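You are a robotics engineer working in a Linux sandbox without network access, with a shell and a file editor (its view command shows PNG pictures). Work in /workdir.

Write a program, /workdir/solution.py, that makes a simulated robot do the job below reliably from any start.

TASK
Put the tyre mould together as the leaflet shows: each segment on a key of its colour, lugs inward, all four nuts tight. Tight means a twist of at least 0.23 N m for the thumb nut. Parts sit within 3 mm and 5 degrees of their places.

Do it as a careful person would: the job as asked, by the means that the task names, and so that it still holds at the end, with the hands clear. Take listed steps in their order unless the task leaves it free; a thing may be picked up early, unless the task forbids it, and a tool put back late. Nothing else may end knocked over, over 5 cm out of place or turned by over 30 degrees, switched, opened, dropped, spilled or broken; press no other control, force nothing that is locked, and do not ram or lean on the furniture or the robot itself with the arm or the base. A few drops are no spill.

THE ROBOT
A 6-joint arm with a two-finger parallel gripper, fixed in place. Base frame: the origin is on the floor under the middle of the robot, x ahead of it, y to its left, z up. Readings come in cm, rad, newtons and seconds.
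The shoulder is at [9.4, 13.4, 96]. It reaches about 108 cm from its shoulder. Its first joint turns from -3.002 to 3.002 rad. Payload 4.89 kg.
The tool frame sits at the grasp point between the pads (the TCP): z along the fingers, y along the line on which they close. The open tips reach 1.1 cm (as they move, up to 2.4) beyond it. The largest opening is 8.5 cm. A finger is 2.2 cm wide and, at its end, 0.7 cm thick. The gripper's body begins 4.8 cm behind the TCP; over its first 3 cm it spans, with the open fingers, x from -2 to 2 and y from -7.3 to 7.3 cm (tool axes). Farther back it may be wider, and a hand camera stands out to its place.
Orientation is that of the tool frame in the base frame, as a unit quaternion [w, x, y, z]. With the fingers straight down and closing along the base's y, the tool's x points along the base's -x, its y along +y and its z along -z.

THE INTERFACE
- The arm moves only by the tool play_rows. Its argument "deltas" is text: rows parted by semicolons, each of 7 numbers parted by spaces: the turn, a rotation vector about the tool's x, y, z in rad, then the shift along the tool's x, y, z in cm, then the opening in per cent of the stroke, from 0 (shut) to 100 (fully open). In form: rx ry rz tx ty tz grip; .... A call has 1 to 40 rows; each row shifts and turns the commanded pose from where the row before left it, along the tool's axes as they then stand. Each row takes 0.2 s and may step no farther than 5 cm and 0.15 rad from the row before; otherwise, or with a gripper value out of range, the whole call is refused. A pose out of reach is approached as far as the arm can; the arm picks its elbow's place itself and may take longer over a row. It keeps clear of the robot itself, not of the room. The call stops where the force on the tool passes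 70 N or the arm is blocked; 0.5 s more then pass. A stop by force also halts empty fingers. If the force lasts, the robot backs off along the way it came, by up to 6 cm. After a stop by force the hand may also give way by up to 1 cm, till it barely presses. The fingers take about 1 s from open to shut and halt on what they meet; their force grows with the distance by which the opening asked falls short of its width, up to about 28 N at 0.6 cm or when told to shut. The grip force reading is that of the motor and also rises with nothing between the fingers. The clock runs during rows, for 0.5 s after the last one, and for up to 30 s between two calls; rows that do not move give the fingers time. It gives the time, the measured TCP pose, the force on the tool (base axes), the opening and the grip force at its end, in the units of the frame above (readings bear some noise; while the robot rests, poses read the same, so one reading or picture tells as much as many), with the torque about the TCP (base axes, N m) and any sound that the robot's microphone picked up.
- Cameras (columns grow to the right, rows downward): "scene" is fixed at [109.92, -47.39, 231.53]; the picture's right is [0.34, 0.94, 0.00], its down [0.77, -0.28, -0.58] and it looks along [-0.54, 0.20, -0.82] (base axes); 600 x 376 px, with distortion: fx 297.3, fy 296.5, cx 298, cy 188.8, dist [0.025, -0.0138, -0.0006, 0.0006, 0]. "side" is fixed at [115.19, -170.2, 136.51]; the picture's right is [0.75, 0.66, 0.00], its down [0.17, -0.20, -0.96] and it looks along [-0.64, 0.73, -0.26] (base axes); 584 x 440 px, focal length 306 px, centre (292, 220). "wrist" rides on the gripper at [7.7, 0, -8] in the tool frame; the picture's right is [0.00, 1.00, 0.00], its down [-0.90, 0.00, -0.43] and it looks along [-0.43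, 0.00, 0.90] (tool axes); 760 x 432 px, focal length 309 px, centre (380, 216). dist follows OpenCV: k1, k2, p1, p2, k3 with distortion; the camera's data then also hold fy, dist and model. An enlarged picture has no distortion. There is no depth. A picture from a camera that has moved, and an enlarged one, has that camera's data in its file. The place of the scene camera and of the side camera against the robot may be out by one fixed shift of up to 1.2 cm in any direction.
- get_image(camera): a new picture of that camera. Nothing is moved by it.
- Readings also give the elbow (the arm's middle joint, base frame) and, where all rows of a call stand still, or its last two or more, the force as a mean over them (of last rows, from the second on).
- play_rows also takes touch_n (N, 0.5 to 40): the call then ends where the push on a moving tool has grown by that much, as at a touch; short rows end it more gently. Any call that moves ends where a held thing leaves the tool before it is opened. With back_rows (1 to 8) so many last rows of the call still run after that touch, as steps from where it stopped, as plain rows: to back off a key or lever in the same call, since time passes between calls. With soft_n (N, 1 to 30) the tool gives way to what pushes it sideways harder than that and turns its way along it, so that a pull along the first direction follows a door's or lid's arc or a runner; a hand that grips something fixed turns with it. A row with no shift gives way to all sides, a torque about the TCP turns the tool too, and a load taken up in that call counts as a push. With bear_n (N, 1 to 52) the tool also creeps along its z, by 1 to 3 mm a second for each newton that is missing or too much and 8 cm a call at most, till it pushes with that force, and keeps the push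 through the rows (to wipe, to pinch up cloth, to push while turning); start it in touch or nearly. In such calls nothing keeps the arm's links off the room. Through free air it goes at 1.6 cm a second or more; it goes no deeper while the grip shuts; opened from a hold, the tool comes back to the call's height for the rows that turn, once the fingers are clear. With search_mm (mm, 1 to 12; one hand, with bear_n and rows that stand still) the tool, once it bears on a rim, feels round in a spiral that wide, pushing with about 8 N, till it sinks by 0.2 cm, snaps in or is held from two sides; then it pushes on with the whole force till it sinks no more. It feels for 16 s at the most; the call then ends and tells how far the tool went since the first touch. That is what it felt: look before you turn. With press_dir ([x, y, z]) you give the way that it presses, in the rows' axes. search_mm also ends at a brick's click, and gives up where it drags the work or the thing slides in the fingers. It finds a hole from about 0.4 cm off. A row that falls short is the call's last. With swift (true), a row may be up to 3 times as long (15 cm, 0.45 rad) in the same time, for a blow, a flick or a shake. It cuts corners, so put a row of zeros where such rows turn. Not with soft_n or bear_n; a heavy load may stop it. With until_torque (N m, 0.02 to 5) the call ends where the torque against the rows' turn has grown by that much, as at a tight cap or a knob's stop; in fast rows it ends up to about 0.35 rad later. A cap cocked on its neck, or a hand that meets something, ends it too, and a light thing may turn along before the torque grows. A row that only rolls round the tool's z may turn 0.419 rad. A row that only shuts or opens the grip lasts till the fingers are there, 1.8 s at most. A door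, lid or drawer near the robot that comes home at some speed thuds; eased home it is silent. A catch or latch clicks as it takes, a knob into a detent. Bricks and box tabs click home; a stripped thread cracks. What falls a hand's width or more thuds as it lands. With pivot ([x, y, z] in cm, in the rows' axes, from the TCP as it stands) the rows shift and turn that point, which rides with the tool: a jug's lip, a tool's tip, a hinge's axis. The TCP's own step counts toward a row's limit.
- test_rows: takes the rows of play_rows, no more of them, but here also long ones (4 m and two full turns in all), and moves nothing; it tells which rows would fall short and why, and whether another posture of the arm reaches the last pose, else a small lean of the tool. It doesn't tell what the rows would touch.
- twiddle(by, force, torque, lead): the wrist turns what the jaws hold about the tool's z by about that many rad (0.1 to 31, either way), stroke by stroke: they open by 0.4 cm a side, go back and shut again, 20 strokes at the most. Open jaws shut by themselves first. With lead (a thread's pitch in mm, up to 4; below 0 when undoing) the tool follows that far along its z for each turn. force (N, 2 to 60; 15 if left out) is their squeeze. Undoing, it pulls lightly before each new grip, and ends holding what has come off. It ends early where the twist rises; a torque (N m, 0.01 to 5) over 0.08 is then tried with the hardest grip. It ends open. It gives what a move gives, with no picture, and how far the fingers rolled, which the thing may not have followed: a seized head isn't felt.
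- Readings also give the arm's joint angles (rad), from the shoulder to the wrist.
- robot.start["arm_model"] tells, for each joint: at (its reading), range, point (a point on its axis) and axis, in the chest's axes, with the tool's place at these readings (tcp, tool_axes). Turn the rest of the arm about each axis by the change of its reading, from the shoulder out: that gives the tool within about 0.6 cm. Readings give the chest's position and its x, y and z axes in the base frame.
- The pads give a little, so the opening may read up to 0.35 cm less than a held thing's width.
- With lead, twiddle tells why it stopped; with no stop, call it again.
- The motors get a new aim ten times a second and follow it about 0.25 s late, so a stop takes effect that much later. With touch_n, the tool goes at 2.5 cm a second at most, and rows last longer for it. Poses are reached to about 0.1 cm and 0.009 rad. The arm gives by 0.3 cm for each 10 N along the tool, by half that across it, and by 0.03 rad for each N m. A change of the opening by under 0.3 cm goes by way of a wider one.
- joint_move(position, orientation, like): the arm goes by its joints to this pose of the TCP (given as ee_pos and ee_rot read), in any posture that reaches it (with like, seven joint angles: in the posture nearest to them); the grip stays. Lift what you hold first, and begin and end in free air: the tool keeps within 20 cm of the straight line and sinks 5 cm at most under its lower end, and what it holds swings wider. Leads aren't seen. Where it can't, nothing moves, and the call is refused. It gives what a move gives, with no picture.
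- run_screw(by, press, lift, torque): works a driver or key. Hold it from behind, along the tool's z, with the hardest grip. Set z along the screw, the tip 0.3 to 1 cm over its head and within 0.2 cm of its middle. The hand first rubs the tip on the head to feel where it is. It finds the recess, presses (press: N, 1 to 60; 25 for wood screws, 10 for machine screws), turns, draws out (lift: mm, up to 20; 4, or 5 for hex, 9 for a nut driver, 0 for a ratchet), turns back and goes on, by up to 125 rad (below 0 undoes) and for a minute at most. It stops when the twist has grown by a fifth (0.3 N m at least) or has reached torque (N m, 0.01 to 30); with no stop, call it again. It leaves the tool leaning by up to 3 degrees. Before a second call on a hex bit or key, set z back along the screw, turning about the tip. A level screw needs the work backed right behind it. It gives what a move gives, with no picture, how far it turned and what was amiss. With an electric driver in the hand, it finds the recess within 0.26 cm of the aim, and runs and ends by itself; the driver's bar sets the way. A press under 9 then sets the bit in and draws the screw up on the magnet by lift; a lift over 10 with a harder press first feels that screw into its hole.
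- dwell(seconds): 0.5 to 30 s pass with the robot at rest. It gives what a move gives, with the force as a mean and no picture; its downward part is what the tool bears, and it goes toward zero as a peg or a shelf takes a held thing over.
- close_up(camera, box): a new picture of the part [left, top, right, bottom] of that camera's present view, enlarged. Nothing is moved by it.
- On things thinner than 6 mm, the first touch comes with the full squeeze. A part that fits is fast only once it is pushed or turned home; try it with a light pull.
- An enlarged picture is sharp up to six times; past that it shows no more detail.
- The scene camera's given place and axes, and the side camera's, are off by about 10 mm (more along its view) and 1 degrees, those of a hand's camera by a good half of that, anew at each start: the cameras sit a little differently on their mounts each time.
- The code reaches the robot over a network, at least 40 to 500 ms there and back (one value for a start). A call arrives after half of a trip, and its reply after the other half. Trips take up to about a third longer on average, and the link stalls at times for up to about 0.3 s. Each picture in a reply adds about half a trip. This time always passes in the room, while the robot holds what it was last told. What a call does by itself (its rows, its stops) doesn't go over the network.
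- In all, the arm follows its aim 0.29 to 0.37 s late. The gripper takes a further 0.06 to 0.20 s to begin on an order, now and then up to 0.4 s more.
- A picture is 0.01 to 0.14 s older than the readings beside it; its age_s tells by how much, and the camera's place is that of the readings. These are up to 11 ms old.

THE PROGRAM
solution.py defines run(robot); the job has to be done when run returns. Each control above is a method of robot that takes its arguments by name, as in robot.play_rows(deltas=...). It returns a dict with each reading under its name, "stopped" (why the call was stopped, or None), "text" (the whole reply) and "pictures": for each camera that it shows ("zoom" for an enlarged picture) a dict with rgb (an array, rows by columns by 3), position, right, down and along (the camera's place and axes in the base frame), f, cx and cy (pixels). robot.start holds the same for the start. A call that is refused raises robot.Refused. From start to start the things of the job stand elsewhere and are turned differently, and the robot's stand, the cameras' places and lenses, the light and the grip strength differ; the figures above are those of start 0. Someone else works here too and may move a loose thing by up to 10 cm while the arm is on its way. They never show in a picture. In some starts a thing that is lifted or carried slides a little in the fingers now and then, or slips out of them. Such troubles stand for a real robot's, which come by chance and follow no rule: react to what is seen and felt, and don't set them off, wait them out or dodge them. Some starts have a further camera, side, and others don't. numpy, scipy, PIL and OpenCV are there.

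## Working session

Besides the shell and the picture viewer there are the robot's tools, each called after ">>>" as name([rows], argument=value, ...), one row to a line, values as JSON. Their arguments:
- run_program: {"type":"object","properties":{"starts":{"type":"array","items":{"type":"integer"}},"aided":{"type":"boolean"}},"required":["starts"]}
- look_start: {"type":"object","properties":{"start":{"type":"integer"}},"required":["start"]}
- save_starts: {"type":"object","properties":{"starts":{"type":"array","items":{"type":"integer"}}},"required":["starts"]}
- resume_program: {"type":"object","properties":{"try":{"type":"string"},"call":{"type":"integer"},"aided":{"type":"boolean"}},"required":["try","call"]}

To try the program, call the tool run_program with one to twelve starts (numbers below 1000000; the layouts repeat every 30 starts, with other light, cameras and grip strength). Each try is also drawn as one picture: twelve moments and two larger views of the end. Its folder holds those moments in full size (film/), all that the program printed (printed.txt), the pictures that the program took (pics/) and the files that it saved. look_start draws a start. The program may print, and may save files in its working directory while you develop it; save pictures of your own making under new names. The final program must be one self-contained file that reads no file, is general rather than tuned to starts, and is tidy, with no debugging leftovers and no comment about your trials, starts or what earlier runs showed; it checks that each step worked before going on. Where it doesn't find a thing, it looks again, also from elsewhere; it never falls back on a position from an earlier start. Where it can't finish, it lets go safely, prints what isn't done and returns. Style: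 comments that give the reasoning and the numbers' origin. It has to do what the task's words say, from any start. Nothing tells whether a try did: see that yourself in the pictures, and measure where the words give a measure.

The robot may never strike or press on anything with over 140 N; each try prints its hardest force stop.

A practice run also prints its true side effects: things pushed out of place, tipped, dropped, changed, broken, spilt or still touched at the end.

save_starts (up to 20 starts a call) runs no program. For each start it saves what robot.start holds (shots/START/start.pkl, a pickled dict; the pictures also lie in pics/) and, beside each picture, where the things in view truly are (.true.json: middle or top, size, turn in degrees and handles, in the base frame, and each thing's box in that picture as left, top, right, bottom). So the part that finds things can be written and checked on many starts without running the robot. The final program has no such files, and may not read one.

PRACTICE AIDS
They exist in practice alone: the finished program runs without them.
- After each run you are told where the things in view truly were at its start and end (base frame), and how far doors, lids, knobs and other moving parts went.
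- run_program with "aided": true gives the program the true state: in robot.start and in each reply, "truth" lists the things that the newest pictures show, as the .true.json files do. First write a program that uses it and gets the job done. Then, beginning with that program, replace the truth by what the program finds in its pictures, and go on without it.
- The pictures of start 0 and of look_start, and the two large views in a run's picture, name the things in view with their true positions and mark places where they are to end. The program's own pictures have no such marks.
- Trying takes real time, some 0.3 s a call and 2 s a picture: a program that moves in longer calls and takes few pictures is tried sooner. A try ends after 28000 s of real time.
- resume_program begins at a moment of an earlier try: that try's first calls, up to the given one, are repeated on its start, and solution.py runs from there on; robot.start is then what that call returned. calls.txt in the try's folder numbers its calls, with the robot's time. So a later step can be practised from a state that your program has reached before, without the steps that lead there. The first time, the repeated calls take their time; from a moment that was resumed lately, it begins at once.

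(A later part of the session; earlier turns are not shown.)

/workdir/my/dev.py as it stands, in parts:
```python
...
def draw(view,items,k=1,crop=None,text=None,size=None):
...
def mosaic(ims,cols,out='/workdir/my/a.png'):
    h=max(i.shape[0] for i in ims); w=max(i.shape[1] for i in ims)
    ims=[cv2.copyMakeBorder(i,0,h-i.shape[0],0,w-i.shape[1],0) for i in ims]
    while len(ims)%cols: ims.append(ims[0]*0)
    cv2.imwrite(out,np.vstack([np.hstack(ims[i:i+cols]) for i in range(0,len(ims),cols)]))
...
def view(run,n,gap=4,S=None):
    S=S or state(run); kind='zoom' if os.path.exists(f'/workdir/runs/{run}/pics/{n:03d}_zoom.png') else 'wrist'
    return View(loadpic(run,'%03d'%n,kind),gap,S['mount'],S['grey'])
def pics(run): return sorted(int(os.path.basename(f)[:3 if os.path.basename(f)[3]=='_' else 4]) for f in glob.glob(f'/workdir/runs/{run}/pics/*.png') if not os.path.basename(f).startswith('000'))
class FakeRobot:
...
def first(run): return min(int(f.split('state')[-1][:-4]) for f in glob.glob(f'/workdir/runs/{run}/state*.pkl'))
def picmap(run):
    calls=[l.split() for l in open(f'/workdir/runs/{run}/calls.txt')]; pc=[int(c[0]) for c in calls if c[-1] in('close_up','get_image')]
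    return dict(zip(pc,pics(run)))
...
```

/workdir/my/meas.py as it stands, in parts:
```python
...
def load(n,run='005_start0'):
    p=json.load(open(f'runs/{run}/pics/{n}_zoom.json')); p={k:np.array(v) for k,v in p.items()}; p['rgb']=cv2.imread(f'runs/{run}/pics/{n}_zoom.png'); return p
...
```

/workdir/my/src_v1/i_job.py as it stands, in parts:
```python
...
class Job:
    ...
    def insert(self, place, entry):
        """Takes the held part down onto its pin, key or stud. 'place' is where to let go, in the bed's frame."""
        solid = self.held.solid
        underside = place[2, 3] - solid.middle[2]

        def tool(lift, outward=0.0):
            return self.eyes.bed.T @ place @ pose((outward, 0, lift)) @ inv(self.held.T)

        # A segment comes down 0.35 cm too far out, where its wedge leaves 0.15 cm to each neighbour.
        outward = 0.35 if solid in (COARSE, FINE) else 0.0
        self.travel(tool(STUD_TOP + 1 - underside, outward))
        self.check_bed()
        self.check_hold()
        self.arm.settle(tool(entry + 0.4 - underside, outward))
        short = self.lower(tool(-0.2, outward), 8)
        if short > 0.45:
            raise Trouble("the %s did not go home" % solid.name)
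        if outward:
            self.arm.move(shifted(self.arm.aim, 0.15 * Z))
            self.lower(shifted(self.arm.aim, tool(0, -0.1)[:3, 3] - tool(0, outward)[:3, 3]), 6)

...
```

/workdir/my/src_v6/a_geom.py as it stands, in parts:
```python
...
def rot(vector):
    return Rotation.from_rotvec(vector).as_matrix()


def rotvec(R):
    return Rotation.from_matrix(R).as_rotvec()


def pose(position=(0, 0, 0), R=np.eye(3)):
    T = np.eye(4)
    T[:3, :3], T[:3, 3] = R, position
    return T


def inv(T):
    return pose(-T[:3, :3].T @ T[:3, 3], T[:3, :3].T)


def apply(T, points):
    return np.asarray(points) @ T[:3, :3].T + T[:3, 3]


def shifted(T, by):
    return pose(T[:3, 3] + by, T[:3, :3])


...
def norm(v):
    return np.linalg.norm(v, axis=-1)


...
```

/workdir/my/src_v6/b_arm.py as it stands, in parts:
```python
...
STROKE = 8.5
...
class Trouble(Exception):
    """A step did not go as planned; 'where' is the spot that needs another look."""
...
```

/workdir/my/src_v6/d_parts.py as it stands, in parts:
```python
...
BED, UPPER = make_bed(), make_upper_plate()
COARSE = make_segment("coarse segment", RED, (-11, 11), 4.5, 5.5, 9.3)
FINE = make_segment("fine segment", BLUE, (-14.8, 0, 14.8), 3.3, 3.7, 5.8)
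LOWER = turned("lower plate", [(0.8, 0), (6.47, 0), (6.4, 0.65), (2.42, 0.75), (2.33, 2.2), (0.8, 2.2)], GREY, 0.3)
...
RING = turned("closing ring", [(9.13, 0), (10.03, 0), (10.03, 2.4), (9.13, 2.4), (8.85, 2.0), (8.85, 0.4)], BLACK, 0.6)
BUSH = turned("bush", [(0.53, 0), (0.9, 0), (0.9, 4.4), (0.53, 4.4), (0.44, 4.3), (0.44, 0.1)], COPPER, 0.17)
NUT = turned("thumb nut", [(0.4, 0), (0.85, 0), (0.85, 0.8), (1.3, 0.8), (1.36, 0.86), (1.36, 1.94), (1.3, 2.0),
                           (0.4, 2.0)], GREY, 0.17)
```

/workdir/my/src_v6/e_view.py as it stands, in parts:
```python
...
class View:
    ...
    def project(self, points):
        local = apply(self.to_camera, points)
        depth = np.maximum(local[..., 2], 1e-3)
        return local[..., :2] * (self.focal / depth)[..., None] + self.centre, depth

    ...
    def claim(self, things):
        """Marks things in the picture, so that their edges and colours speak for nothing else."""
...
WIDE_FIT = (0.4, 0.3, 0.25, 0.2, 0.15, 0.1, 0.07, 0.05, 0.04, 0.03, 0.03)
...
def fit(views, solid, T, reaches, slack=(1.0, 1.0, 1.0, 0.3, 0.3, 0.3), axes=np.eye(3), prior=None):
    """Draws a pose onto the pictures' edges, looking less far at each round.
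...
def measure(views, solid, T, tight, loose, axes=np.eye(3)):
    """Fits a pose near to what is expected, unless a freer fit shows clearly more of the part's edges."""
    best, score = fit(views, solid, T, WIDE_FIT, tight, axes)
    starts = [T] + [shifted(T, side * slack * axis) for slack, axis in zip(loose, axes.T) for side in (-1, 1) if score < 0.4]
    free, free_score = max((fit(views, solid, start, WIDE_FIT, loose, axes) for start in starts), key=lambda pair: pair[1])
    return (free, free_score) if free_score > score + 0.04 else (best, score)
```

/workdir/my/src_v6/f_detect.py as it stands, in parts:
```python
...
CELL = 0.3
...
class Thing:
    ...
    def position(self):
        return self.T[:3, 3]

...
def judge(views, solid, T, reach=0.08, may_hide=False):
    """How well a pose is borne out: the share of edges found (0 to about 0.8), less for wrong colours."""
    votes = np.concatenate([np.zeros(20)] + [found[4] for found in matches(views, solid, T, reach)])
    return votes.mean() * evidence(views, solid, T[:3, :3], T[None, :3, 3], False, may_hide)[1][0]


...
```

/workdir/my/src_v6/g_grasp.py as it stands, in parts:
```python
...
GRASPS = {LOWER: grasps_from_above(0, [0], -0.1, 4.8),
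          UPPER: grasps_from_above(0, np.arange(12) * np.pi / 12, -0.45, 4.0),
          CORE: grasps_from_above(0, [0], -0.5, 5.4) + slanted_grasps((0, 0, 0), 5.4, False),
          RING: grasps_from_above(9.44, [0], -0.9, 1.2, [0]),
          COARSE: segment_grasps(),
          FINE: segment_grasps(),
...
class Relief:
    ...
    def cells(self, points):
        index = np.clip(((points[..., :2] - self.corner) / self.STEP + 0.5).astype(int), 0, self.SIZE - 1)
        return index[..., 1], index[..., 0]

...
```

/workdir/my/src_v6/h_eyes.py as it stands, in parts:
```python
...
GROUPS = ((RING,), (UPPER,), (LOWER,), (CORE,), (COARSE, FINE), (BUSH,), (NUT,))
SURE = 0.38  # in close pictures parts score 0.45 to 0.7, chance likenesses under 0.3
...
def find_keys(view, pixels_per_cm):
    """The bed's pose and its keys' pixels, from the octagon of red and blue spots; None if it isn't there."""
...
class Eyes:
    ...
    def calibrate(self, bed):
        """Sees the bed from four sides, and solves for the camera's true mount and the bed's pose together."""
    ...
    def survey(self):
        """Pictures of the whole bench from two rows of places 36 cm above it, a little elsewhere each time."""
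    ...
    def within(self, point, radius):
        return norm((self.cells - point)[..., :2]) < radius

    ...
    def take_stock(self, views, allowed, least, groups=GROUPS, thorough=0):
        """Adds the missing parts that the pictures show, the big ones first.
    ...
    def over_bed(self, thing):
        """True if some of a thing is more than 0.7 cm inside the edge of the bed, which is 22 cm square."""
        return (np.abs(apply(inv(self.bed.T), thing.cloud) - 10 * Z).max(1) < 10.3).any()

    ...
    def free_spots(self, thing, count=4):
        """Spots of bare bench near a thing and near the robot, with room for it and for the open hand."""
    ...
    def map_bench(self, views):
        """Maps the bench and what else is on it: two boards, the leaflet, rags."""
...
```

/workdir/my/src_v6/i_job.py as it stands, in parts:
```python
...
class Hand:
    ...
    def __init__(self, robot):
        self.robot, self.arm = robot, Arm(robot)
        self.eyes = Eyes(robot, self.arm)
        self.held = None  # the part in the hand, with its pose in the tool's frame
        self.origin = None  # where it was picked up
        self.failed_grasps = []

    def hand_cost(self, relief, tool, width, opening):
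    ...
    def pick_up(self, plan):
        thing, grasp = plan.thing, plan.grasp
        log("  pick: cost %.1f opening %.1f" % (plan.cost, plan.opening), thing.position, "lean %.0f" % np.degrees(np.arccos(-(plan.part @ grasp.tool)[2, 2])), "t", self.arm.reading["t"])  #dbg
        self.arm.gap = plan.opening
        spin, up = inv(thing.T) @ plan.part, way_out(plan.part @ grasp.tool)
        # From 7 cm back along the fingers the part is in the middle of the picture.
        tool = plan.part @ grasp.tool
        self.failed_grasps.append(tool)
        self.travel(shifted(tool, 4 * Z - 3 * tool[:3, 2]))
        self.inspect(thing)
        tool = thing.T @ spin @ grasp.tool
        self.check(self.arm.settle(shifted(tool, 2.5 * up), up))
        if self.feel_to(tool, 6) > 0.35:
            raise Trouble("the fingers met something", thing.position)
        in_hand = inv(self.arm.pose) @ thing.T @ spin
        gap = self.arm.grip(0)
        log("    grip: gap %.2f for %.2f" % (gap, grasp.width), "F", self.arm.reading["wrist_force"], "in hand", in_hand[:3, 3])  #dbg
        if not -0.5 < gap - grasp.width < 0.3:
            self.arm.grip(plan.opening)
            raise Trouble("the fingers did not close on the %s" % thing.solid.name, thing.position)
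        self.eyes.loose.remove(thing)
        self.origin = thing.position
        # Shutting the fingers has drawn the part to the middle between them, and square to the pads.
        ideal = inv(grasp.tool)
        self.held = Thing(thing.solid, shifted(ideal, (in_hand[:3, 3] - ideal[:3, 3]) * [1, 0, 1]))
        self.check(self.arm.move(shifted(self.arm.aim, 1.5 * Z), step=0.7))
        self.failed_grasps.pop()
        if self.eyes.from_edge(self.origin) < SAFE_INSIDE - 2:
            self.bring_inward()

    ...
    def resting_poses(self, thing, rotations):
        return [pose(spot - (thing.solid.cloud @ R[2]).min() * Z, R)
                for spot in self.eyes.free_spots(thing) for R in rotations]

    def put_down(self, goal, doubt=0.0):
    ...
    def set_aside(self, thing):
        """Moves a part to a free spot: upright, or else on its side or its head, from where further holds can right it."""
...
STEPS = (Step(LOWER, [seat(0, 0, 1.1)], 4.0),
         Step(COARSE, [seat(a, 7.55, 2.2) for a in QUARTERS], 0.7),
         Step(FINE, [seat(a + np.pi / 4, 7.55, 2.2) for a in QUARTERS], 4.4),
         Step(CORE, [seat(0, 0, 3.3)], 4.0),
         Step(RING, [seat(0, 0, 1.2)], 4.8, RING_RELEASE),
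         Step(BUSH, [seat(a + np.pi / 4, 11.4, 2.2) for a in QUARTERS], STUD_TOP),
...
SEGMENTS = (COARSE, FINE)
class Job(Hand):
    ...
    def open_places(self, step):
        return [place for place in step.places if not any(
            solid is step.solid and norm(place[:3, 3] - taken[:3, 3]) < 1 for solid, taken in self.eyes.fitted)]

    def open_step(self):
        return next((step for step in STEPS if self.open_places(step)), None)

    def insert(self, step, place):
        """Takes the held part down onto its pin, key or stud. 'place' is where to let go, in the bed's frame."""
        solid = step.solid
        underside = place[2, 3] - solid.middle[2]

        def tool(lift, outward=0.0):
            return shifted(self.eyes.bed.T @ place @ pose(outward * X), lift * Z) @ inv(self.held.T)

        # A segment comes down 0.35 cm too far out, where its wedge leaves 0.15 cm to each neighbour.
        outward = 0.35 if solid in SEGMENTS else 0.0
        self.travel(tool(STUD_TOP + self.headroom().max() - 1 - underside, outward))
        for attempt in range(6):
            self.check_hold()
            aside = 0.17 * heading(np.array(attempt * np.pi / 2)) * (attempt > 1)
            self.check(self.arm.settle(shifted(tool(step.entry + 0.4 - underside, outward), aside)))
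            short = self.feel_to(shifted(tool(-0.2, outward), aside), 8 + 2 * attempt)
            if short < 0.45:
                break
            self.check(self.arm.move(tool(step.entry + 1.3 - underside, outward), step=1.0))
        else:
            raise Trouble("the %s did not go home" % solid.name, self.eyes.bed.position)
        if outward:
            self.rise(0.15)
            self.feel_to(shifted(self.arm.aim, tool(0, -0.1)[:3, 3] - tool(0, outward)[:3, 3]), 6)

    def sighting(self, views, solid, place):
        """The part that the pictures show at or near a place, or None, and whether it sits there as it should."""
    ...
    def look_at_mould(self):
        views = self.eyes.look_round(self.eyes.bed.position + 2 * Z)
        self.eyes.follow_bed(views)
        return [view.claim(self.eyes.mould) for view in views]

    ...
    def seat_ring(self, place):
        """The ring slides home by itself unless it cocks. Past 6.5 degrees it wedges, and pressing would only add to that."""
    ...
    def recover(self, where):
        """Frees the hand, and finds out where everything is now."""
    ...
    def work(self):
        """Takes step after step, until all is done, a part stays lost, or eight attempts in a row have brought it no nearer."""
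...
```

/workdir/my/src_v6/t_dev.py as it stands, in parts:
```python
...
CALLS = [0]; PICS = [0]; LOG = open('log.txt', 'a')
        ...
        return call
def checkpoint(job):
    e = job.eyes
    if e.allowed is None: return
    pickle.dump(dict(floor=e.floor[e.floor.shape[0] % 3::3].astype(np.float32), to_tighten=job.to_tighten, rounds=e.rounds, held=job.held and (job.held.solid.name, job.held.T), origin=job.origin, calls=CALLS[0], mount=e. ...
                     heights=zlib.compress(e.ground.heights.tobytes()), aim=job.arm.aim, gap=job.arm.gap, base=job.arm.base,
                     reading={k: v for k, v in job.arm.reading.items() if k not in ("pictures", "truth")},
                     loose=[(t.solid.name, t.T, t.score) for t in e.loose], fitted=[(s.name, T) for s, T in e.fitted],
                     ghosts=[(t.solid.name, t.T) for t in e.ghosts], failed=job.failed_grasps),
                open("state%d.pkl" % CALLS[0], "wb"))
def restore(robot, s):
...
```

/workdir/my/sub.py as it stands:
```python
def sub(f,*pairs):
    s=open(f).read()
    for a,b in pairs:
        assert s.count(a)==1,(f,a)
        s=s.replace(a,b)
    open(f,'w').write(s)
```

View /workdir/my/a.png

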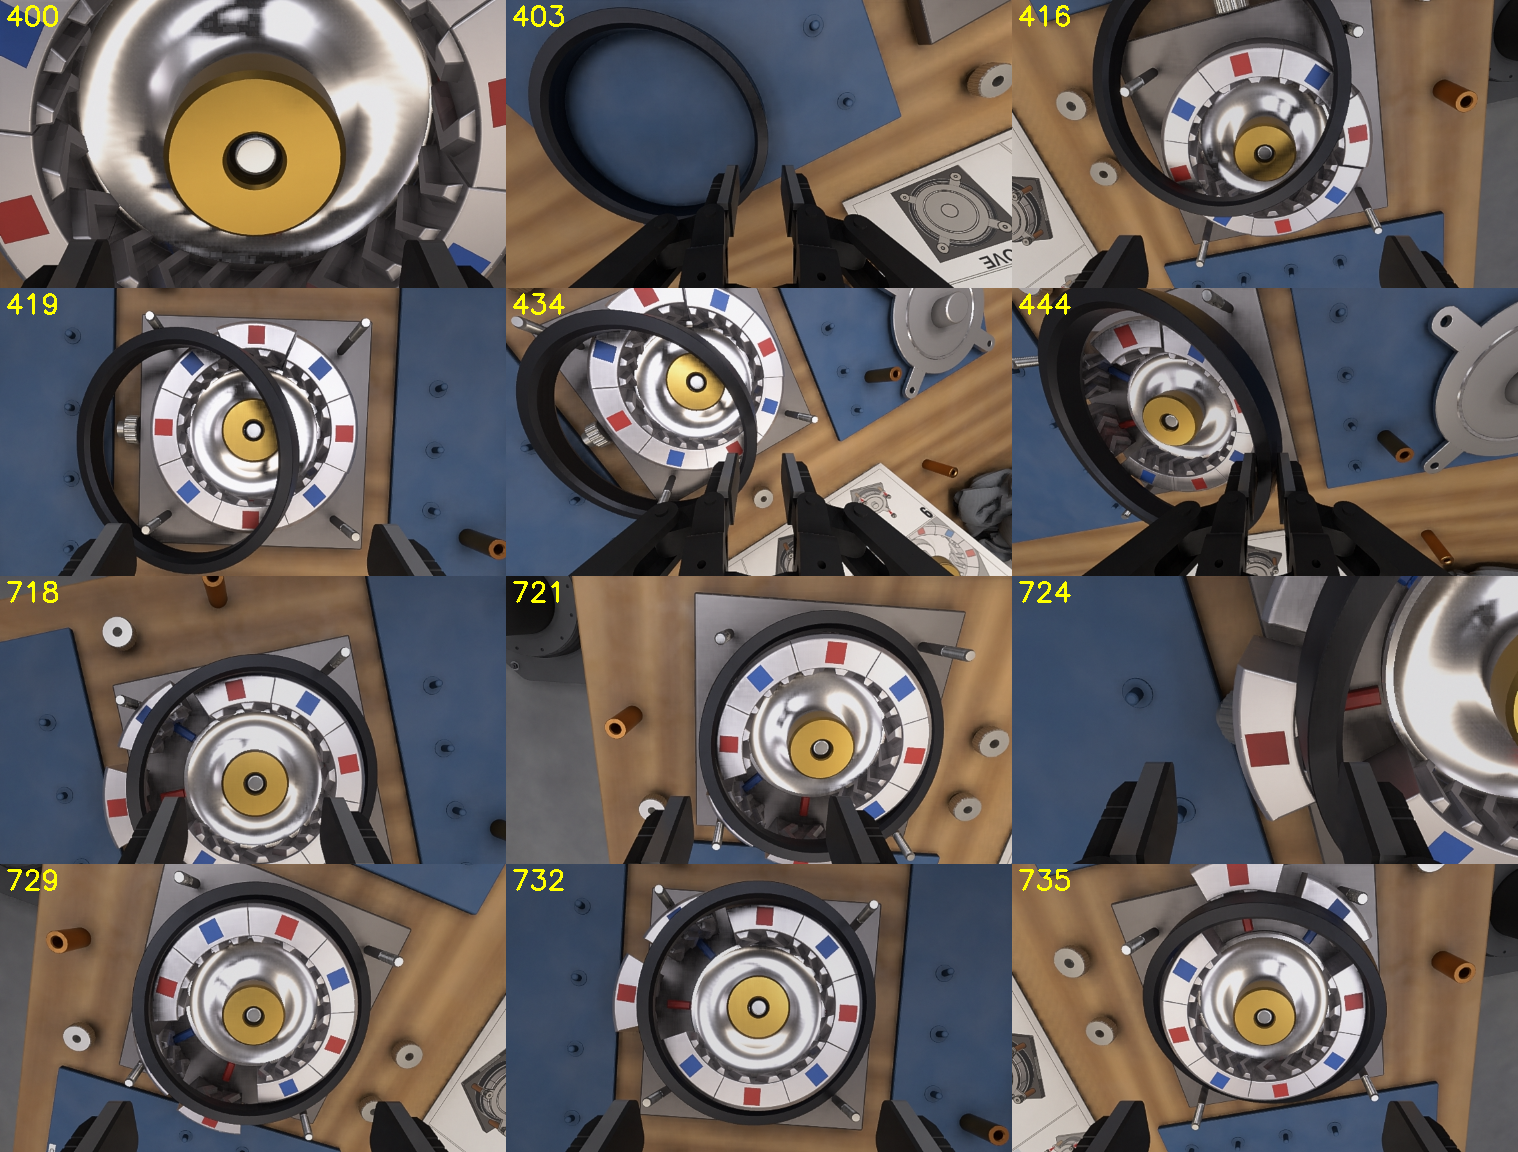

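```bash
cd /workdir; cat my/lib0.py | head -40; cat my/t31.py | head -40; cat runs/046_start111/pics/493_zoom.json; ls runs | tail -30 | tr '\n' ' '; grep -l -E "ring (slipped|has slid)" runs/*/printed.txt | tr '\n' ' '
```

```text
import numpy as np, cv2, pickle
from scipy.spatial.transform import Rotation as Rot
def quat2R(q): return Rot.from_quat([q[1],q[2],q[3],q[0]]).as_matrix()
def R2quat(R):
    q=Rot.from_matrix(R).as_quat(); return [q[3],q[0],q[1],q[2]]
def Rz(a): return Rot.from_rotvec([0,0,a]).as_matrix()
DOWN=np.diag([-1.,1,-1])
def down(yaw, pitch=0.): return Rz(yaw)@DOWN@Rot.from_rotvec([0,pitch,0]).as_matrix()
class Arm:
    def __init__(s,robot):
        s.r=robot; s.last=robot.start; s.grip=100
    @property
    def p(s): return np.array(s.last['ee_pos'],float)
    @property
    def R(s): return quat2R(s.last['ee_rot'])
    def rows(s,way,step=4.5,rstep=0.14):
        p,R=s.p,s.R; out=[]
        for (p1,R1,g) in way:
            p1=np.array(p1,float)
            rv=Rot.from_matrix(R.T@R1).as_rotvec()
            n=max(1,int(np.ceil(max(np.linalg.norm(p1-p)/step,np.linalg.norm(rv)/rstep))))
            d=(p1-p)/n
            for i in range(n):
                out.append(np.r_[rv/n,R.T@d,g])
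                R=R@Rot.from_rotvec(rv/n).as_matrix()
            p=p1
        return out
    def play(s,rows,**k):
        for i in range(0,len(rows),40):
            s.last=s.r.play_rows(deltas='; '.join(' '.join('%.5f'%v for v in r) for r in rows[i:i+40]),**k)
            if s.last['stopped']: break
        return s.last
    def go(s,p,R=None,g=None,step=4.5,**k):
        if g is not None: s.grip=g
        return s.play(s.rows([(p,s.R if R is None else R,s.grip)],step),**k)
def save(name,o):
    pickle.dump(o,open(name+'.pkl','wb'))
CAMP=np.array([7.7,0,-8.])
def campose(target,az,el,dist):
    """tool pose so that camera looks at target from direction az (camera looks toward az), el=angle from vertical"""
exec(open('/workdir/my/dev.py').read())
from multiprocessing import Pool
def one(run):
    S=state(run,first(run)); job=jobof(run,first(run)); e=job.eyes; h0=e.ground.under(e.cells)[...,2]-e.bench
    ns=[n for n in pics(run) if 14<n<70 and os.path.exists(f'runs/{run}/pics/{n:03d}_wrist.png')][:8]
    V=[view(run,n,8.5,S) for n in ns]; globals()['log']=lambda *a:None
    e.loose=[]; e.map_bench(V); h=e.ground.under(e.cells)[...,2]-e.bench; ims=[]
    for v in V[3:5]:
        im=draw(v,[],2)
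        for mask,col in ((h0>0.1,(0,0,255)),(h>0.1,(0,255,0))):
            for uv in v.project(e.cells[mask&~ndimage.binary_erosion(mask)])[0]*2:
                if 0<uv[0]<1520 and 0<uv[1]<864: cv2.circle(im,uv.astype(int),1,col,-1)
        c=(v.project(apply(e.frame,(22,0,0)))[0]*2).astype(int); im=cv2.copyMakeBorder(im,400,400,400,400,0)[c[1]+400-110:c[1]+400+110,c[0]+400-380:c[0]+400+380]
        ims.append(im)
    return np.hstack(ims)
with Pool(4) as p: mosaic(p.map(one,sys.argv[1:]),1)
{"position": [41.29, 43.81, 97.35], "right": [-0.4959, 0.867, -0.0485], "down": [0.7752, 0.4671, 0.4253], "along": [0.3915, 0.1733, -0.9037], "f": 309.3, "cx": 380.0, "cy": 216.0, "age_s": 0.03}040_start10 041_start14 041_start15 041_start19 041_start20 041_start23 041_start24 042_start23 042_start38 042_start53 042_start8 043_start8 044_start1 044_start25 044_start26 044_start27 044_start38 044_start4 045_start100 045_start101 045_start102 045_start103 045_start104 045_start105 046_start106 046_start107 046_start108 046_start109 046_start110 046_start111 runs/020_start18/printed.txt runs/021_start10/printed.txt runs/046_start111/printed.txt 
```

```bash
cd /workdir; cat my/dev.py
```

```text
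import sys,pickle,glob,json,time,os
for _f in sorted(glob.glob('/workdir/src/[a-s]_*.py')): exec(compile(open(_f).read(),_f,'exec'))
def loadpic(run,n,kind='zoom'):
    p=json.load(open(f'/workdir/runs/{run}/pics/{n}_{kind}.json')); p={k:np.array(v) for k,v in p.items()}; p['rgb']=cv2.imread(f'/workdir/runs/{run}/pics/{n}_{kind}.png')[:,:,::-1]; return p
def draw(view,items,k=1,crop=None,text=None,size=None):
    im=np.clip(view.rgb[:,:,::-1],0,255).astype(np.uint8)
    o=np.zeros(2)
    if crop is not None:
        uv,d=view.project(np.array(crop[0],float)); h=crop[1]*view.focal/d; o=uv-h; k=size/(2*h)
        im=cv2.warpAffine(im,np.array([[k,0,-k*(o[0]-.5)-.5],[0,k,-k*(o[1]-.5)-.5]]),(size,size),flags=cv2.INTER_CUBIC)
    else: im=cv2.resize(im,None,fx=k,fy=k,interpolation=cv2.INTER_CUBIC)
    for solid,T in items:
        P,D,_=solid.outline(apply(inv(T),view.eye)); P=apply(T,P); D=D@T[:3,:3].T
        uv,d=view.project(P); ok=view.shows(uv,d); e=view.project(P+0.15*solid.spacing*D)[0]-uv
        for a,b in zip(uv[ok],e[ok]):
            cv2.line(im,tuple((((a-b-o)*k-.5)*16).astype(int)),tuple((((a+b-o)*k-.5)*16).astype(int)),(0,255,0),1,cv2.LINE_AA,4)
    if text: cv2.putText(im,text,(3,14),0,.45,(0,255,255),1)
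    return im
def mosaic(ims,cols,out='/workdir/my/a.png'):
    h=max(i.shape[0] for i in ims); w=max(i.shape[1] for i in ims)
    ims=[cv2.copyMakeBorder(i,0,h-i.shape[0],0,w-i.shape[1],0) for i in ims]
    while len(ims)%cols: ims.append(ims[0]*0)
    cv2.imwrite(out,np.vstack([np.hstack(ims[i:i+cols]) for i in range(0,len(ims),cols)]))
np.set_printoptions(suppress=True,linewidth=200,precision=3)
log=print
def state(run,n=None):
    fs=sorted(glob.glob(f'/workdir/runs/{run}/state*.pkl'),key=lambda f:int(f.split('state')[-1][:-4]))
    return pickle.load(open(fs[-1] if n is None else f'/workdir/runs/{run}/state{n}.pkl','rb'))
def view(run,n,gap=4,S=None):
    S=S or state(run); kind='zoom' if os.path.exists(f'/workdir/runs/{run}/pics/{n:03d}_zoom.png') else 'wrist'
    return View(loadpic(run,'%03d'%n,kind),gap,S['mount'],S['grey'])
def pics(run): return sorted(int(os.path.basename(f)[:3 if os.path.basename(f)[3]=='_' else 4]) for f in glob.glob(f'/workdir/runs/{run}/pics/*.png') if not os.path.basename(f).startswith('000'))
class FakeRobot:
    start={'ee_pos':[50,2,111],'ee_rot':[0,0,1,0],'finger_gap':8.5,'t':0,'chest position':[0,0,96],'arm_model':pickle.load(open('/workdir/shots/0/start.pkl','rb'))['arm_model']}
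def jobof(run,n=None):
    g=dict(globals()); src=open('/workdir/src/t_dev.py').read(); exec(src[src.index('def restore'):src.index('def run(')],g)
    import zlib; g.update(zlib=zlib,CALLS=[0],SOLIDS={s.name:s for s in (BED,*COUNTS)})
    return g['restore'](FakeRobot(),state(run,n))
def first(run): return min(int(f.split('state')[-1][:-4]) for f in glob.glob(f'/workdir/runs/{run}/state*.pkl'))
def picmap(run):
    calls=[l.split() for l in open(f'/workdir/runs/{run}/calls.txt')]; pc=[int(c[0]) for c in calls if c[-1] in('close_up','get_image')]
    return dict(zip(pc,pics(run)))
def lookat(run,call,count=3,gap=8.5,S=None):
    m=picmap(run); return [view(run,m[c],gap,S) for c in sorted(m) if c<=call][-count:]
```

```bash
cd /workdir; cat > my/rebuild.py <<'E'
# rebuild what the eyes knew from the pictures of a final-build run
exec(open('/workdir/my/dev.py').read())
import zlib
def rebuilt(run):
    job=Job(FakeRobot()); e=job.eyes; ns=pics(run)
    def v(n): return view(run,n,8.5,dict(mount=e.mount,grey=e.grey))
    k=0
    while True:
        f=find_keys(v(ns[k]),7) or find_keys(v(ns[k]),4); k+=1
        if f: break
    it=iter(ns[k:]); e.look=lambda *a:v(next(it)); e.go_and_face=lambda *a:True
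    e.calibrate(f[0]); V=e.survey(); e.map_bench(V)
    return job,V,list(it)
def savestate(job,name,calls):
    g=dict(globals()); src=open('/workdir/src/t_dev.py').read(); g.update(CALLS=[calls]); exec(src[src.index('def checkpoint'):src.index('def restore')].replace('"state%d.pkl" % CALLS[0]',repr(name)),g); g['checkpoint'](job)
E
cat > my/t32.py <<'E'
exec(open('/workdir/my/rebuild.py').read())
run='046_start111'; job,V,rest=rebuilt(run); e=job.eyes
savestate(job,'/workdir/my/s111_raw.pkl',0)
S=dict(mount=e.mount,grey=e.grey); print(e.bed.position, [(t.solid.name,t.position) for t in e.loose])
m=picmap(run); ims=[]
def best(v,T0):
    out=[]
    for a in np.arange(-0.8,0.81,0.1):
        for b in (-0.3,0,0.3):
            G=T0@GRASPS[RING][0].tool
            T=G@pose(R=rot(a*X+b*Y))@inv(G)@T0
            out.append(fit([v],RING,T,(0.8,0.6)+WIDE_FIT,(1,1,1,.3,.3,.3)))
    return max(out,key=lambda p:p[1])
for c,back in ((403,1),(434,1),(444,0)):
    v=view(run,m[c],1.2 if not back else 2.7,S); tool=v.tool
    if back: tool=shifted(tool,-4*Z+3*tool[:3,2])
    for g in GRASPS[RING]:
        T0=tool@inv(g.tool)
        if (inv(tool)@T0)[1,3]<0: break
    out=[]
    for a in np.arange(-0.8,0.81,0.1):
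        for b in (-0.3,0,0.3):
            out.append(fit([v],RING,tool@pose(R=rot(a*X+b*Y))@inv(tool)@T0,(0.8,0.6)+WIDE_FIT,(1,1,1,.3,.3,.3)))
    T,s=max(out,key=lambda p:p[1])
    print(c,'tool',tool[:3,3]-e.bed.position,tool[:3,2],'ring',T[:3,3]-e.bed.position,T[:3,2],'in tool',(inv(tool)@T)[:3,3],(inv(tool)@T)[:3,2],round(s,2))
    ims.append(draw(v,[(RING,T)]))
mosaic(ims,2)
E
python3 my/t32.py
```

```text
  found closing ring [81.273 18.568 76.229] tilt 0 score 0.51 
  found upper plate [32.734 68.046 76.817] tilt 0 score 0.47 
  found lower plate [81.313 18.57  76.175] tilt 0 score 0.50 
[53.007 38.834 75.885] [('closing ring', array([81.273, 18.568, 76.229])), ('upper plate', array([32.734, 68.046, 76.817])), ('lower plate', array([81.313, 18.57 , 76.175]))]
403 tool [ 26.122 -11.14    1.944] [-0.006 -0.005 -1.   ] ring [ 28.239 -20.212   0.281] [ 0.003 -0.001  1.   ] in tool [ 0.021 -9.31   1.693] [ 0.004 -0.005 -1.   ] 0.74
434 tool [3.909 5.586 7.884] [-0.319  0.149 -0.936] ring [ 6.003 -2.796  4.067] [ 0.321 -0.146  0.936] in tool [ 0.154 -9.297  1.654] [-0.002  0.003 -1.   ] 0.6
444 tool [-4.868  8.444 13.442] [ 0.02  -0.044 -0.999] ring [-0.578  0.531  8.139] [ 0.169 -0.235  0.957] in tool [ 0.18  -8.731  5.735] [-0.026 -0.334 -0.942] 0.64
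```

View /workdir/my/a.png

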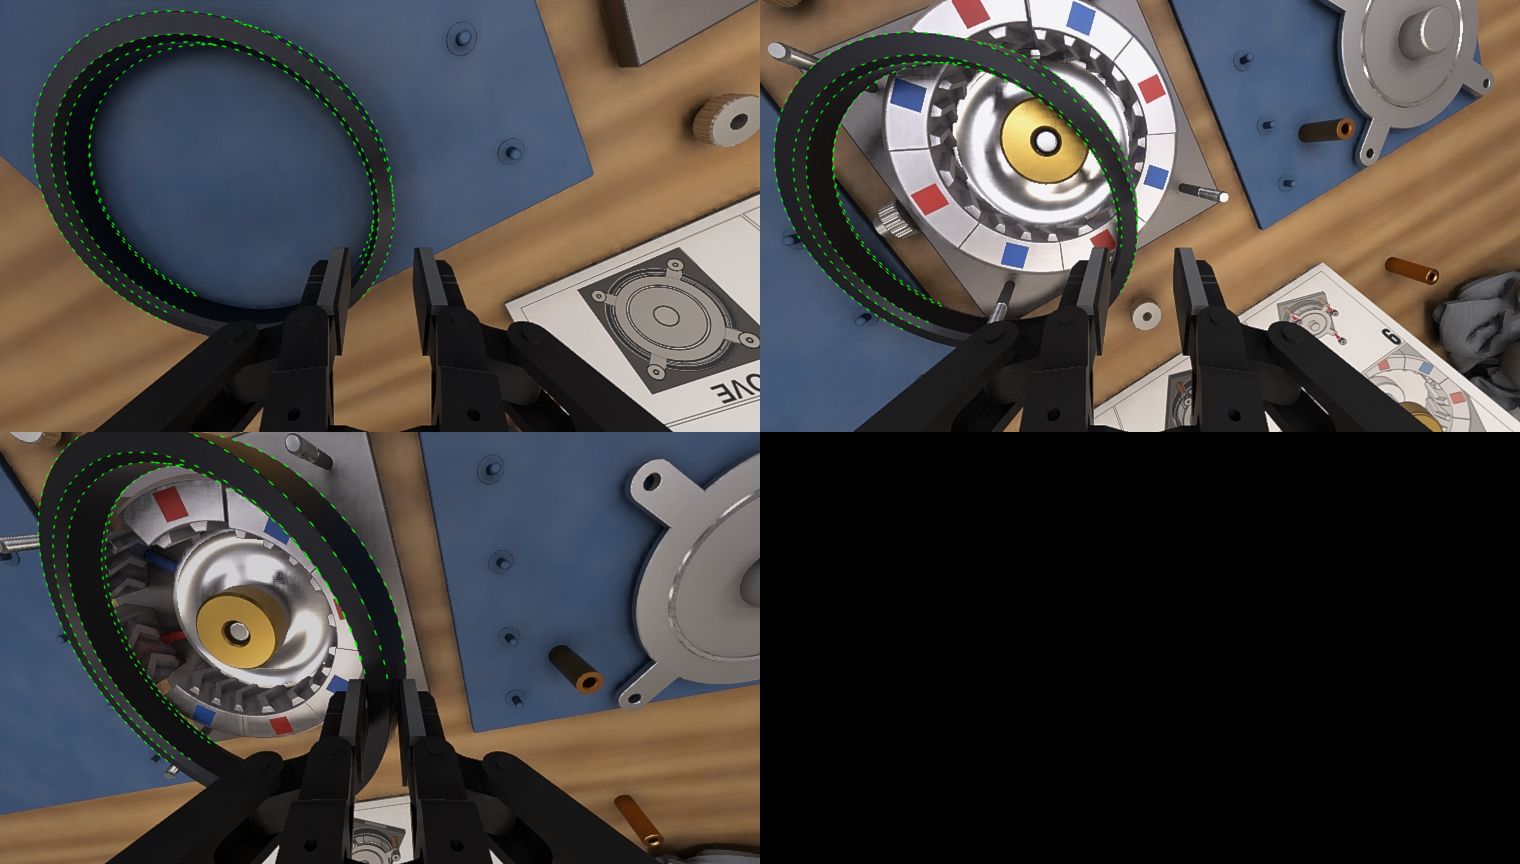

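```bash
cd /workdir; grep -n "#dbg" src/i_job.py | cut -c1-170; grep -n "def review" -A18 src/i_job.py; grep -n "def advance" -A32 src/i_job.py; grep -n "def work" -A26 src/i_job.py; cat my/sub.py
```

```text
111:            log("    route not followable", len(route))  #dbg
119:        log("    feel: short %.2f" % (short @ way), short, "F", self.arm.reading["wrist_force"], "touch" if stopped else "")  #dbg
132:        log("    inspect: moved", T[:3, 3] - thing.position, "tilt %.1f score %.2f judged %.2f" % (np.degrees(tilt(T)), score, judged))  #dbg
141:        log("  pick: cost %.1f opening %.1f" % (plan.cost, plan.opening), thing.position, "lean %.0f" % np.degrees(np.arccos(-(plan.part @ grasp.tool)[2, 2])), "t", s
155:        log("    grip: gap %.2f for %.2f" % (gap, grasp.width), "F", self.arm.reading["wrist_force"], "in hand", in_hand[:3, 3])  #dbg
177:        log("    inward from %.1f to %.1f up %.1f" % (self.eyes.from_edge(self.origin), self.eyes.from_edge(self.origin + shifts[np.argmin(costs)]), route[0][2, 3] - 
189:        log("    hold: moved", (inv(tool) @ T)[:3, 3] - self.held.position, "turned", np.degrees(rotvec(change[:3, :3])), "score %.2f" % score, "gap", self.arm.readin
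227:            log("  aside:", thing.solid.name, up, "cost %.1f" % plan.cost)  #dbg
331:        log("    sighting:", solid.name, "off", error[:3, 3], "turned", np.degrees(rotvec(error[:3, :3])), "score %.2f judged %.2f" % (score, thing.score))  #dbg
453:        log("    wring %.2f: last %.2f" % (torque, self.arm.reading["joint angles"][-1]), "back", flats, "gap", self.arm.reading["finger_gap"], "grip", self.arm.readi
465:            log("    twiddle:", {k: v for k, v in self.arm.reading.items() if k not in ("text", "pictures", "truth", "joint angles", "elbow", "chest position", "chest
512:                checkpoint(self)  #dbg
514:                    log(self.open_step().solid.name)  #dbg
524:                log("  TROUBLE", trouble, self.arm.pose[:3, 3])  #dbg
525:                checkpoint(self)  #dbg
389:    def review(self, step):
390-        """After a mishap at the bed: which parts are in their places? Until the ring is on, a segment may be knocked off."""
391-        eyes, views = self.eyes, self.look_at_mould()
392-        unsure = [(step.solid, place) for place in self.open_places(step)]
393-        if self.open_places(STEPS[4]):
394-            unsure = [pair for pair in eyes.fitted if pair[0] in SEGMENTS] + unsure
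395-            eyes.fitted = [pair for pair in eyes.fitted if pair[0] not in SEGMENTS]
396-        for solid, place in unsure:
397-            thing, sits = self.sighting(views, solid, place) if eyes.missing(solid) else (None, False)
398-            if sits or thing and solid is RING and self.seat_ring(place):
399-                eyes.fitted.append((solid, place))
400-            elif thing and thing.score > 0.3 and solid is not RING:
401-                eyes.loose.append(thing)
402-
403-    def install(self, step, plan):
404-        solid, place = step.solid, inv(self.eyes.bed.T) @ plan.goal
405-        self.pick_up(plan)
406-        self.insert(step, place)
407-        self.let_go()
419:    def advance(self, step):
420-        """Fits one part, or else moves a part so that this becomes possible."""
421-        solid, bed, loose = step.solid, self.eyes.bed.T, self.eyes.loose
422-        # What has fallen on the bed goes first.
423-        strays = list(filter(self.eyes.over_bed, loose))
424-        things = [thing for thing in strays or loose if thing.solid is solid]
425-        if not things and not strays:
426-            raise Trouble("no %s was found" % solid.name)
427-        places = [bed @ place for place in self.open_places(step)]
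428-        goals = [T @ step.release for place in places for T in equivalents(solid, place) if T[2, 2] > 0]
429-        if solid is UPPER:
430-            goals = [places[0] @ pose(R=rot(a * Z)) for a in QUARTERS]
431-        plans = [plan for plan in (self.plan(thing, goals, True) for thing in things) if plan.cost < BLOCKED]
432-        if plans:
433-            # Parts at the edge go last, when their way inward is freer.
434-            self.install(step, min(plans, key=lambda plan: plan.cost - 0.4 * self.eyes.from_edge(plan.thing.position)))
435-            return
436-        things = things or strays
437-        gaps = {other: min(norm(other.cloud - thing.position).min() - thing.solid.radius for thing in things)
438-                for other in loose if other not in things}
439-        neighbours = sorted((other for other in gaps if gaps[other] < 5), key=gaps.get)
440-        if not any(map(self.set_aside, things + neighbours)):
441-            # It may have been mistaken for something else, so it has to be found anew.
442-            loose.remove(things[0])
443-            self.eyes.ghosts.append(things[0])
444-            raise Trouble("the hand finds no way to the %s" % things[0].solid.name, things[0].position)
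445-
446-    def wring(self, torque):
447-        """Grips the nut under the hand and turns it slowly, by up to two flats. True if the twist grew by 'torque'."""
448-        # Going back by whole flats makes room in the wrist and keeps the pads square on the nut.
449-        flats = np.round(self.arm.posture(self.arm.aim).last / NUT_FLAT) + 1
450-        self.check(self.arm.move(self.arm.aim @ pose(R=rot(-flats * NUT_FLAT * Z))))
451-        self.arm.grip(0)
502:    def work(self):
503-        """Takes step after step, until all is done, a part stays lost, or eight attempts in a row have brought it no nearer."""
504-        trouble, best, in_vain = None, 0, 0
505-        while in_vain < 8 and self.eyes.fruitless < 2 and (self.open_step() or self.to_tighten):
506-            try:
507-                if self.eyes.allowed is None:
508-                    self.begin()
509-                elif trouble:
510-                    self.recover(getattr(trouble, "where", None))
511-                trouble = None
512-                checkpoint(self)  #dbg
513-                if self.open_step():
514-                    log(self.open_step().solid.name)  #dbg
515-                    self.advance(self.open_step())
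516-                elif self.to_tighten:
517-                    # A nut that gives trouble waits at the end of the line.
518-                    self.to_tighten.append(self.to_tighten.pop(0))
519-                    self.tighten(*self.to_tighten[-1])
520-                    self.to_tighten.pop()
521-            except (Trouble, self.robot.Refused) as error:
522-                trouble = error
523-                print("Trouble:", trouble)
524-                log("  TROUBLE", trouble, self.arm.pose[:3, 3])  #dbg
525-                checkpoint(self)  #dbg
526-            progress = len(self.eyes.fitted) - len(self.to_tighten) + 8
527-            best, in_vain = max(best, progress), 0 if progress > best else in_vain + 1
528-
def sub(f,*pairs):
    s=open(f).read()
    for a,b in pairs:
        assert s.count(a)==1,(f,a)
        s=s.replace(a,b)
    open(f,'w').write(s)
```

```bash
cd /workdir; cat > my/t33.py <<'E'
exec(open('/workdir/my/rebuild.py').read())
from multiprocessing import Pool
import io,contextlib
def one(run):
    globals()['log']=lambda *a:None
    job,V,rest=rebuilt(run); e=job.eyes; S=dict(mount=e.mount,grey=e.grey); m=picmap(run); cs=sorted(m); out=[]
    e.fitted=[(LOWER,STEPS[0].places[0])]+[(COARSE,p) for p in STEPS[1].places]
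    ims=[]
    for i,c in enumerate(cs[:-3]):
        if not(cs[i+1]-c<=4 and cs[i+2]-cs[i+1]==3 and cs[i+3]-cs[i+2]==3 and c-cs[i-1]>7 and 200<c<480): continue
        v=view(run,m[c],3.6,S)
        ps=[(norm(v.project(apply(e.bed.T,p[:3,3]))[0]-(380,216)),k) for k,p in enumerate(STEPS[2].places)]
        d,k=min(ps)
        if d>30: continue
        place=STEPS[2].places[k]; goal=e.bed.T@place
        v.claim(e.mould)
        T,score=measure([v],FINE,goal,(0.15, 0.05, 0.03, 0.01, 0.01, 0.01),(0.4, 0.4, 0.5, 0.1, 0.1, 0.1),goal[:3,:3]); er=inv(goal)@T
        print(run,c,k,'score %.2f judge %.2f'%(score,judge([v],FINE,T,may_hide=True)),er[:3,3],rotvec(er[:3,:3]))
        ims.append(draw(v,[(FINE,T)],text=run))
    return ims
with Pool(2) as p: mosaic(sum(p.map(one,sys.argv[1:]),[]),2)
E
python3 my/t33.py 045_start102 045_start103 046_start107 046_start110
```

```text
045_start102 308 0 score 0.63 judge 0.62 [-0.284 -0.017  0.149] [-0.007  0.121  0.009]
046_start107 353 3 score 0.67 judge 0.63 [-0.256  0.004  0.061] [0.004 0.095 0.005]
045_start103 314 0 score 0.59 judge 0.42 [-0.174  0.024  0.166] [-0.017  0.155  0.003]
046_start110 279 0 score 0.63 judge 0.63 [-0.251 -0.007  0.16 ] [-0.026  0.107  0.002]
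```

```bash
cd /workdir; python3 - <<'E'
exec(open('/workdir/my/sub.py').read())
sub('src/i_job.py',
('''            if sits or thing and solid is RING and self.seat_ring(place):
                eyes.fitted.append((solid, place))
            elif thing and thing.score > 0.3 and solid is not RING:
                eyes.loose.append(thing)
''','''            if thing and solid is RING:
                # The ring can only go home round a full circle of segments; otherwise it has to come off again.
                sits = self.open_step() is STEPS[4] and (sits or self.seat_ring(place))
                thing = None if sits else self.sighting(self.look_at_mould(), RING, place)[0]
            if sits:
                eyes.fitted.append((solid, place))
            elif thing and (thing.score > 0.3 or solid is RING):
                eyes.loose.append(thing)
'''),
('''        unsure = [(step.solid, place) for place in self.open_places(step)]
        if self.open_places(STEPS[4]):
            unsure = [pair for pair in eyes.fitted if pair[0] in SEGMENTS] + unsure
            eyes.fitted = [pair for pair in eyes.fitted if pair[0] not in SEGMENTS]
''','''        unsure = [(step.solid, place) for place in self.open_places(step)]
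        if self.open_places(STEPS[4]):
            unsure = [pair for pair in eyes.fitted if pair[0] in SEGMENTS] + unsure
            eyes.fitted = [pair for pair in eyes.fitted if pair[0] not in SEGMENTS]
        if step is not STEPS[4] and self.open_places(STEPS[4]):
            unsure.append((RING, STEPS[4].places[0]))
'''),
('''        # What has fallen on the bed goes first.
        strays = list(filter(self.eyes.over_bed, loose))
''','''        # What has fallen on the bed goes first, and before all the ring, which covers the rest.
        strays = list(filter(self.eyes.over_bed, loose))
        if any(self.set_aside(thing) for thing in strays if thing.solid is RING):
            raise Trouble("the closing ring lay across the mould", bed[:3, 3])
'''),
('''        outward = 0.35 if solid in SEGMENTS else 0.0
''','''        outward = 0.35 if solid in SEGMENTS else 0.0
        # A coarse segment that is put back has fine neighbours to pass.
        entry = STEPS[2].entry if solid is COARSE and len(self.open_places(STEPS[2])) < 4 else step.entry
'''),
('tool(step.entry + 0.4','tool(entry + 0.4'),('tool(step.entry + 1.3','tool(entry + 1.3'),
('or eight attempts in a row','or 15 attempts in a row'),('in_vain < 8','in_vain < 15'),
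)
E
cat > my/t34.py <<'E'
exec(open('/workdir/my/rebuild.py').read())
run='046_start111'; job,V,rest=rebuilt(run); e=job.eyes; S=dict(mount=e.mount,grey=e.grey); m=picmap(run)
e.doubts=[]
for k in range(0,len(rest),3):
    if rest[k]>176: break
    vs=[view(run,n,8.5,S) for n in rest[k:k+3]]
    e.take_stock(vs,e.allowed&e.within(vs[0].eye+30*vs[0].camera[:3,2],12),SURE,groups=GROUPS[5:])
print([(t.solid.name,t.position.round(1)) for t in e.loose])
e.loose=[t for t in e.loose if t.solid in (UPPER,BUSH,NUT)]
e.fitted=[(s.solid,p) for s in STEPS[:4] for p in s.places]
savestate(job,'/workdir/my/s111.pkl',450)
print([(s.round(1)) for s in e.free_spots(Thing(RING,e.bed.T))])
relief=e.relief(); flat=relief.heights[relief.cells(e.cells)]<e.bench+0.1; room=CELL*ndimage.distance_transform_edt(flat); print((room*(e.free&e.within(job.arm.base,85))).max())
im=np.dstack([e.free*120,flat*120,np.clip(room*10,0,255)]).astype(np.uint8); im[~e.within(job.arm.base,85)]//=2
for s in e.free_spots(Thing(RING,e.bed.T)): im[e.within(s,10)&~e.within(s,9.3)]=255
cv2.imwrite('/workdir/my/a.png',cv2.resize(im,None,fx=2,fy=2))
E
python3 my/t34.py | tail -4
```

```text
  found bush [24.518 49.647 77.1  ] tilt 0 score 0.64 
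[('closing ring', array([81.3, 18.6, 76.2])), ('upper plate', array([32.7, 68. , 76.8])), ('lower plate', array([81.3, 18.6, 76.2])), ('thumb nut', array([69.6, 45.5, 75.1])), ('thumb nut', array([64.8, 50.7, 75.1])), ('bush', array([53.9, 79.2, 76.3])), ('thumb nut', array([62.6, 26.9, 75.9])), ('bush', array([40.8, 26.7, 76.4])), ('thumb nut', array([48.7, 21.3, 75.1])), ('bush', array([44.4, 61.1, 77.1])), ('bush', array([24.5, 49.6, 77.1]))]
[array([ 4.1, 70.6, 74.1]), array([11.4, 77.8, 74.1]), array([ 84.8, -10.3,  74.1]), array([ 1.6, 80.4, 74.1])]
27.0
```

View /workdir/my/a.png

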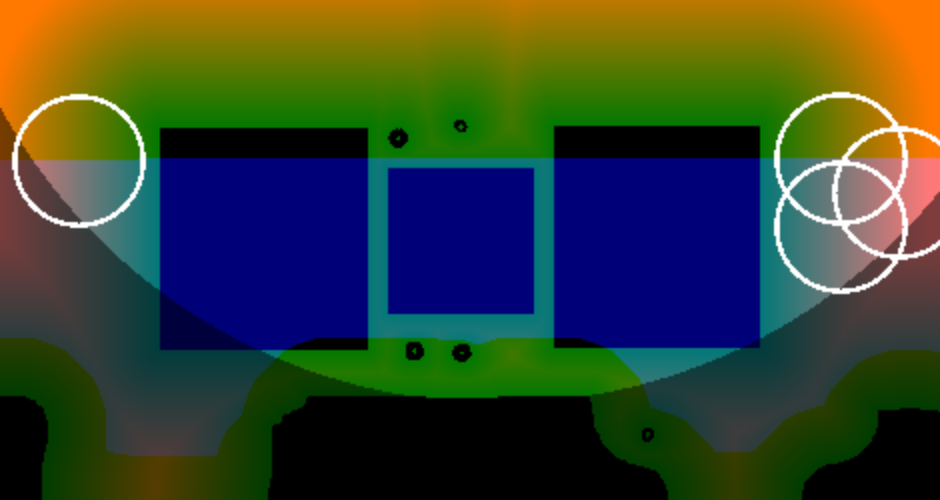

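>>> save_starts(starts=[111])

```text
shots/111: start.pkl, pics/000_scene.true.json, pics/000_wrist.true.json, pics/000_side.true.json
```

```bash
cd /workdir; python3 - <<'E'
exec(open('/workdir/my/sub.py').read())
sub('src/i_job.py',
('''        self.origin = None  # where it was picked up
''','''        self.origin = None  # where it was picked up
        self.ring_spot = None  # where the ring lay at first: the nearest place with room for it
'''),
('''        self.origin = thing.position
''','''        self.origin = thing.position
        if thing.solid is RING and self.ring_spot is None:
            self.ring_spot = thing.position - RING.middle
'''),
('''        return [pose(spot - (thing.solid.cloud @ R[2]).min() * Z, R)
                for spot in self.eyes.free_spots(thing) for R in rotations]
''','''        back = thing.solid is RING and self.ring_spot is not None and self.eyes.over_bed(thing)
        return [pose(spot - (thing.solid.cloud @ R[2]).min() * Z, R)
                for spot in ([self.ring_spot] if back else self.eyes.free_spots(thing)) for R in rotations]
'''))
E
python3 - <<'E'
import pickle,numpy as np
s=pickle.load(open('/workdir/shots/111/start.pkl','rb')); b=np.array(s['chest position'])+s['arm_model']['point'][0]; print(b)
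S=pickle.load(open('/workdir/my/s111.pkl','rb')); print(S['base']); S['base']=b; pickle.dump(S,open('/workdir/my/s111.pkl','wb'))
E
cat > my/s_r111.py <<'E'
job.arm.reading = robot.r.start; job.arm.aim = job.arm.pose; job.arm.gap = STROKE
job.ring_spot = np.array([81.27, 18.57, 74.9])
job.recover(job.eyes.bed.position + 3 * X)
del STEPS
import builtins
job.to_tighten = []
full = job.open_step
job.open_step = lambda: (lambda s: s if s and s.solid is not BUSH else None)(full())
job.work()
E
sed -i '/^del STEPS/d;/^import builtins/d' my/s_r111.py
python3 my/build.py dev my/s111.pkl my/s_r111.py
```

```text
[5.990e+00 1.000e-02 9.602e+01]
[ 6.  0. 96.]
```

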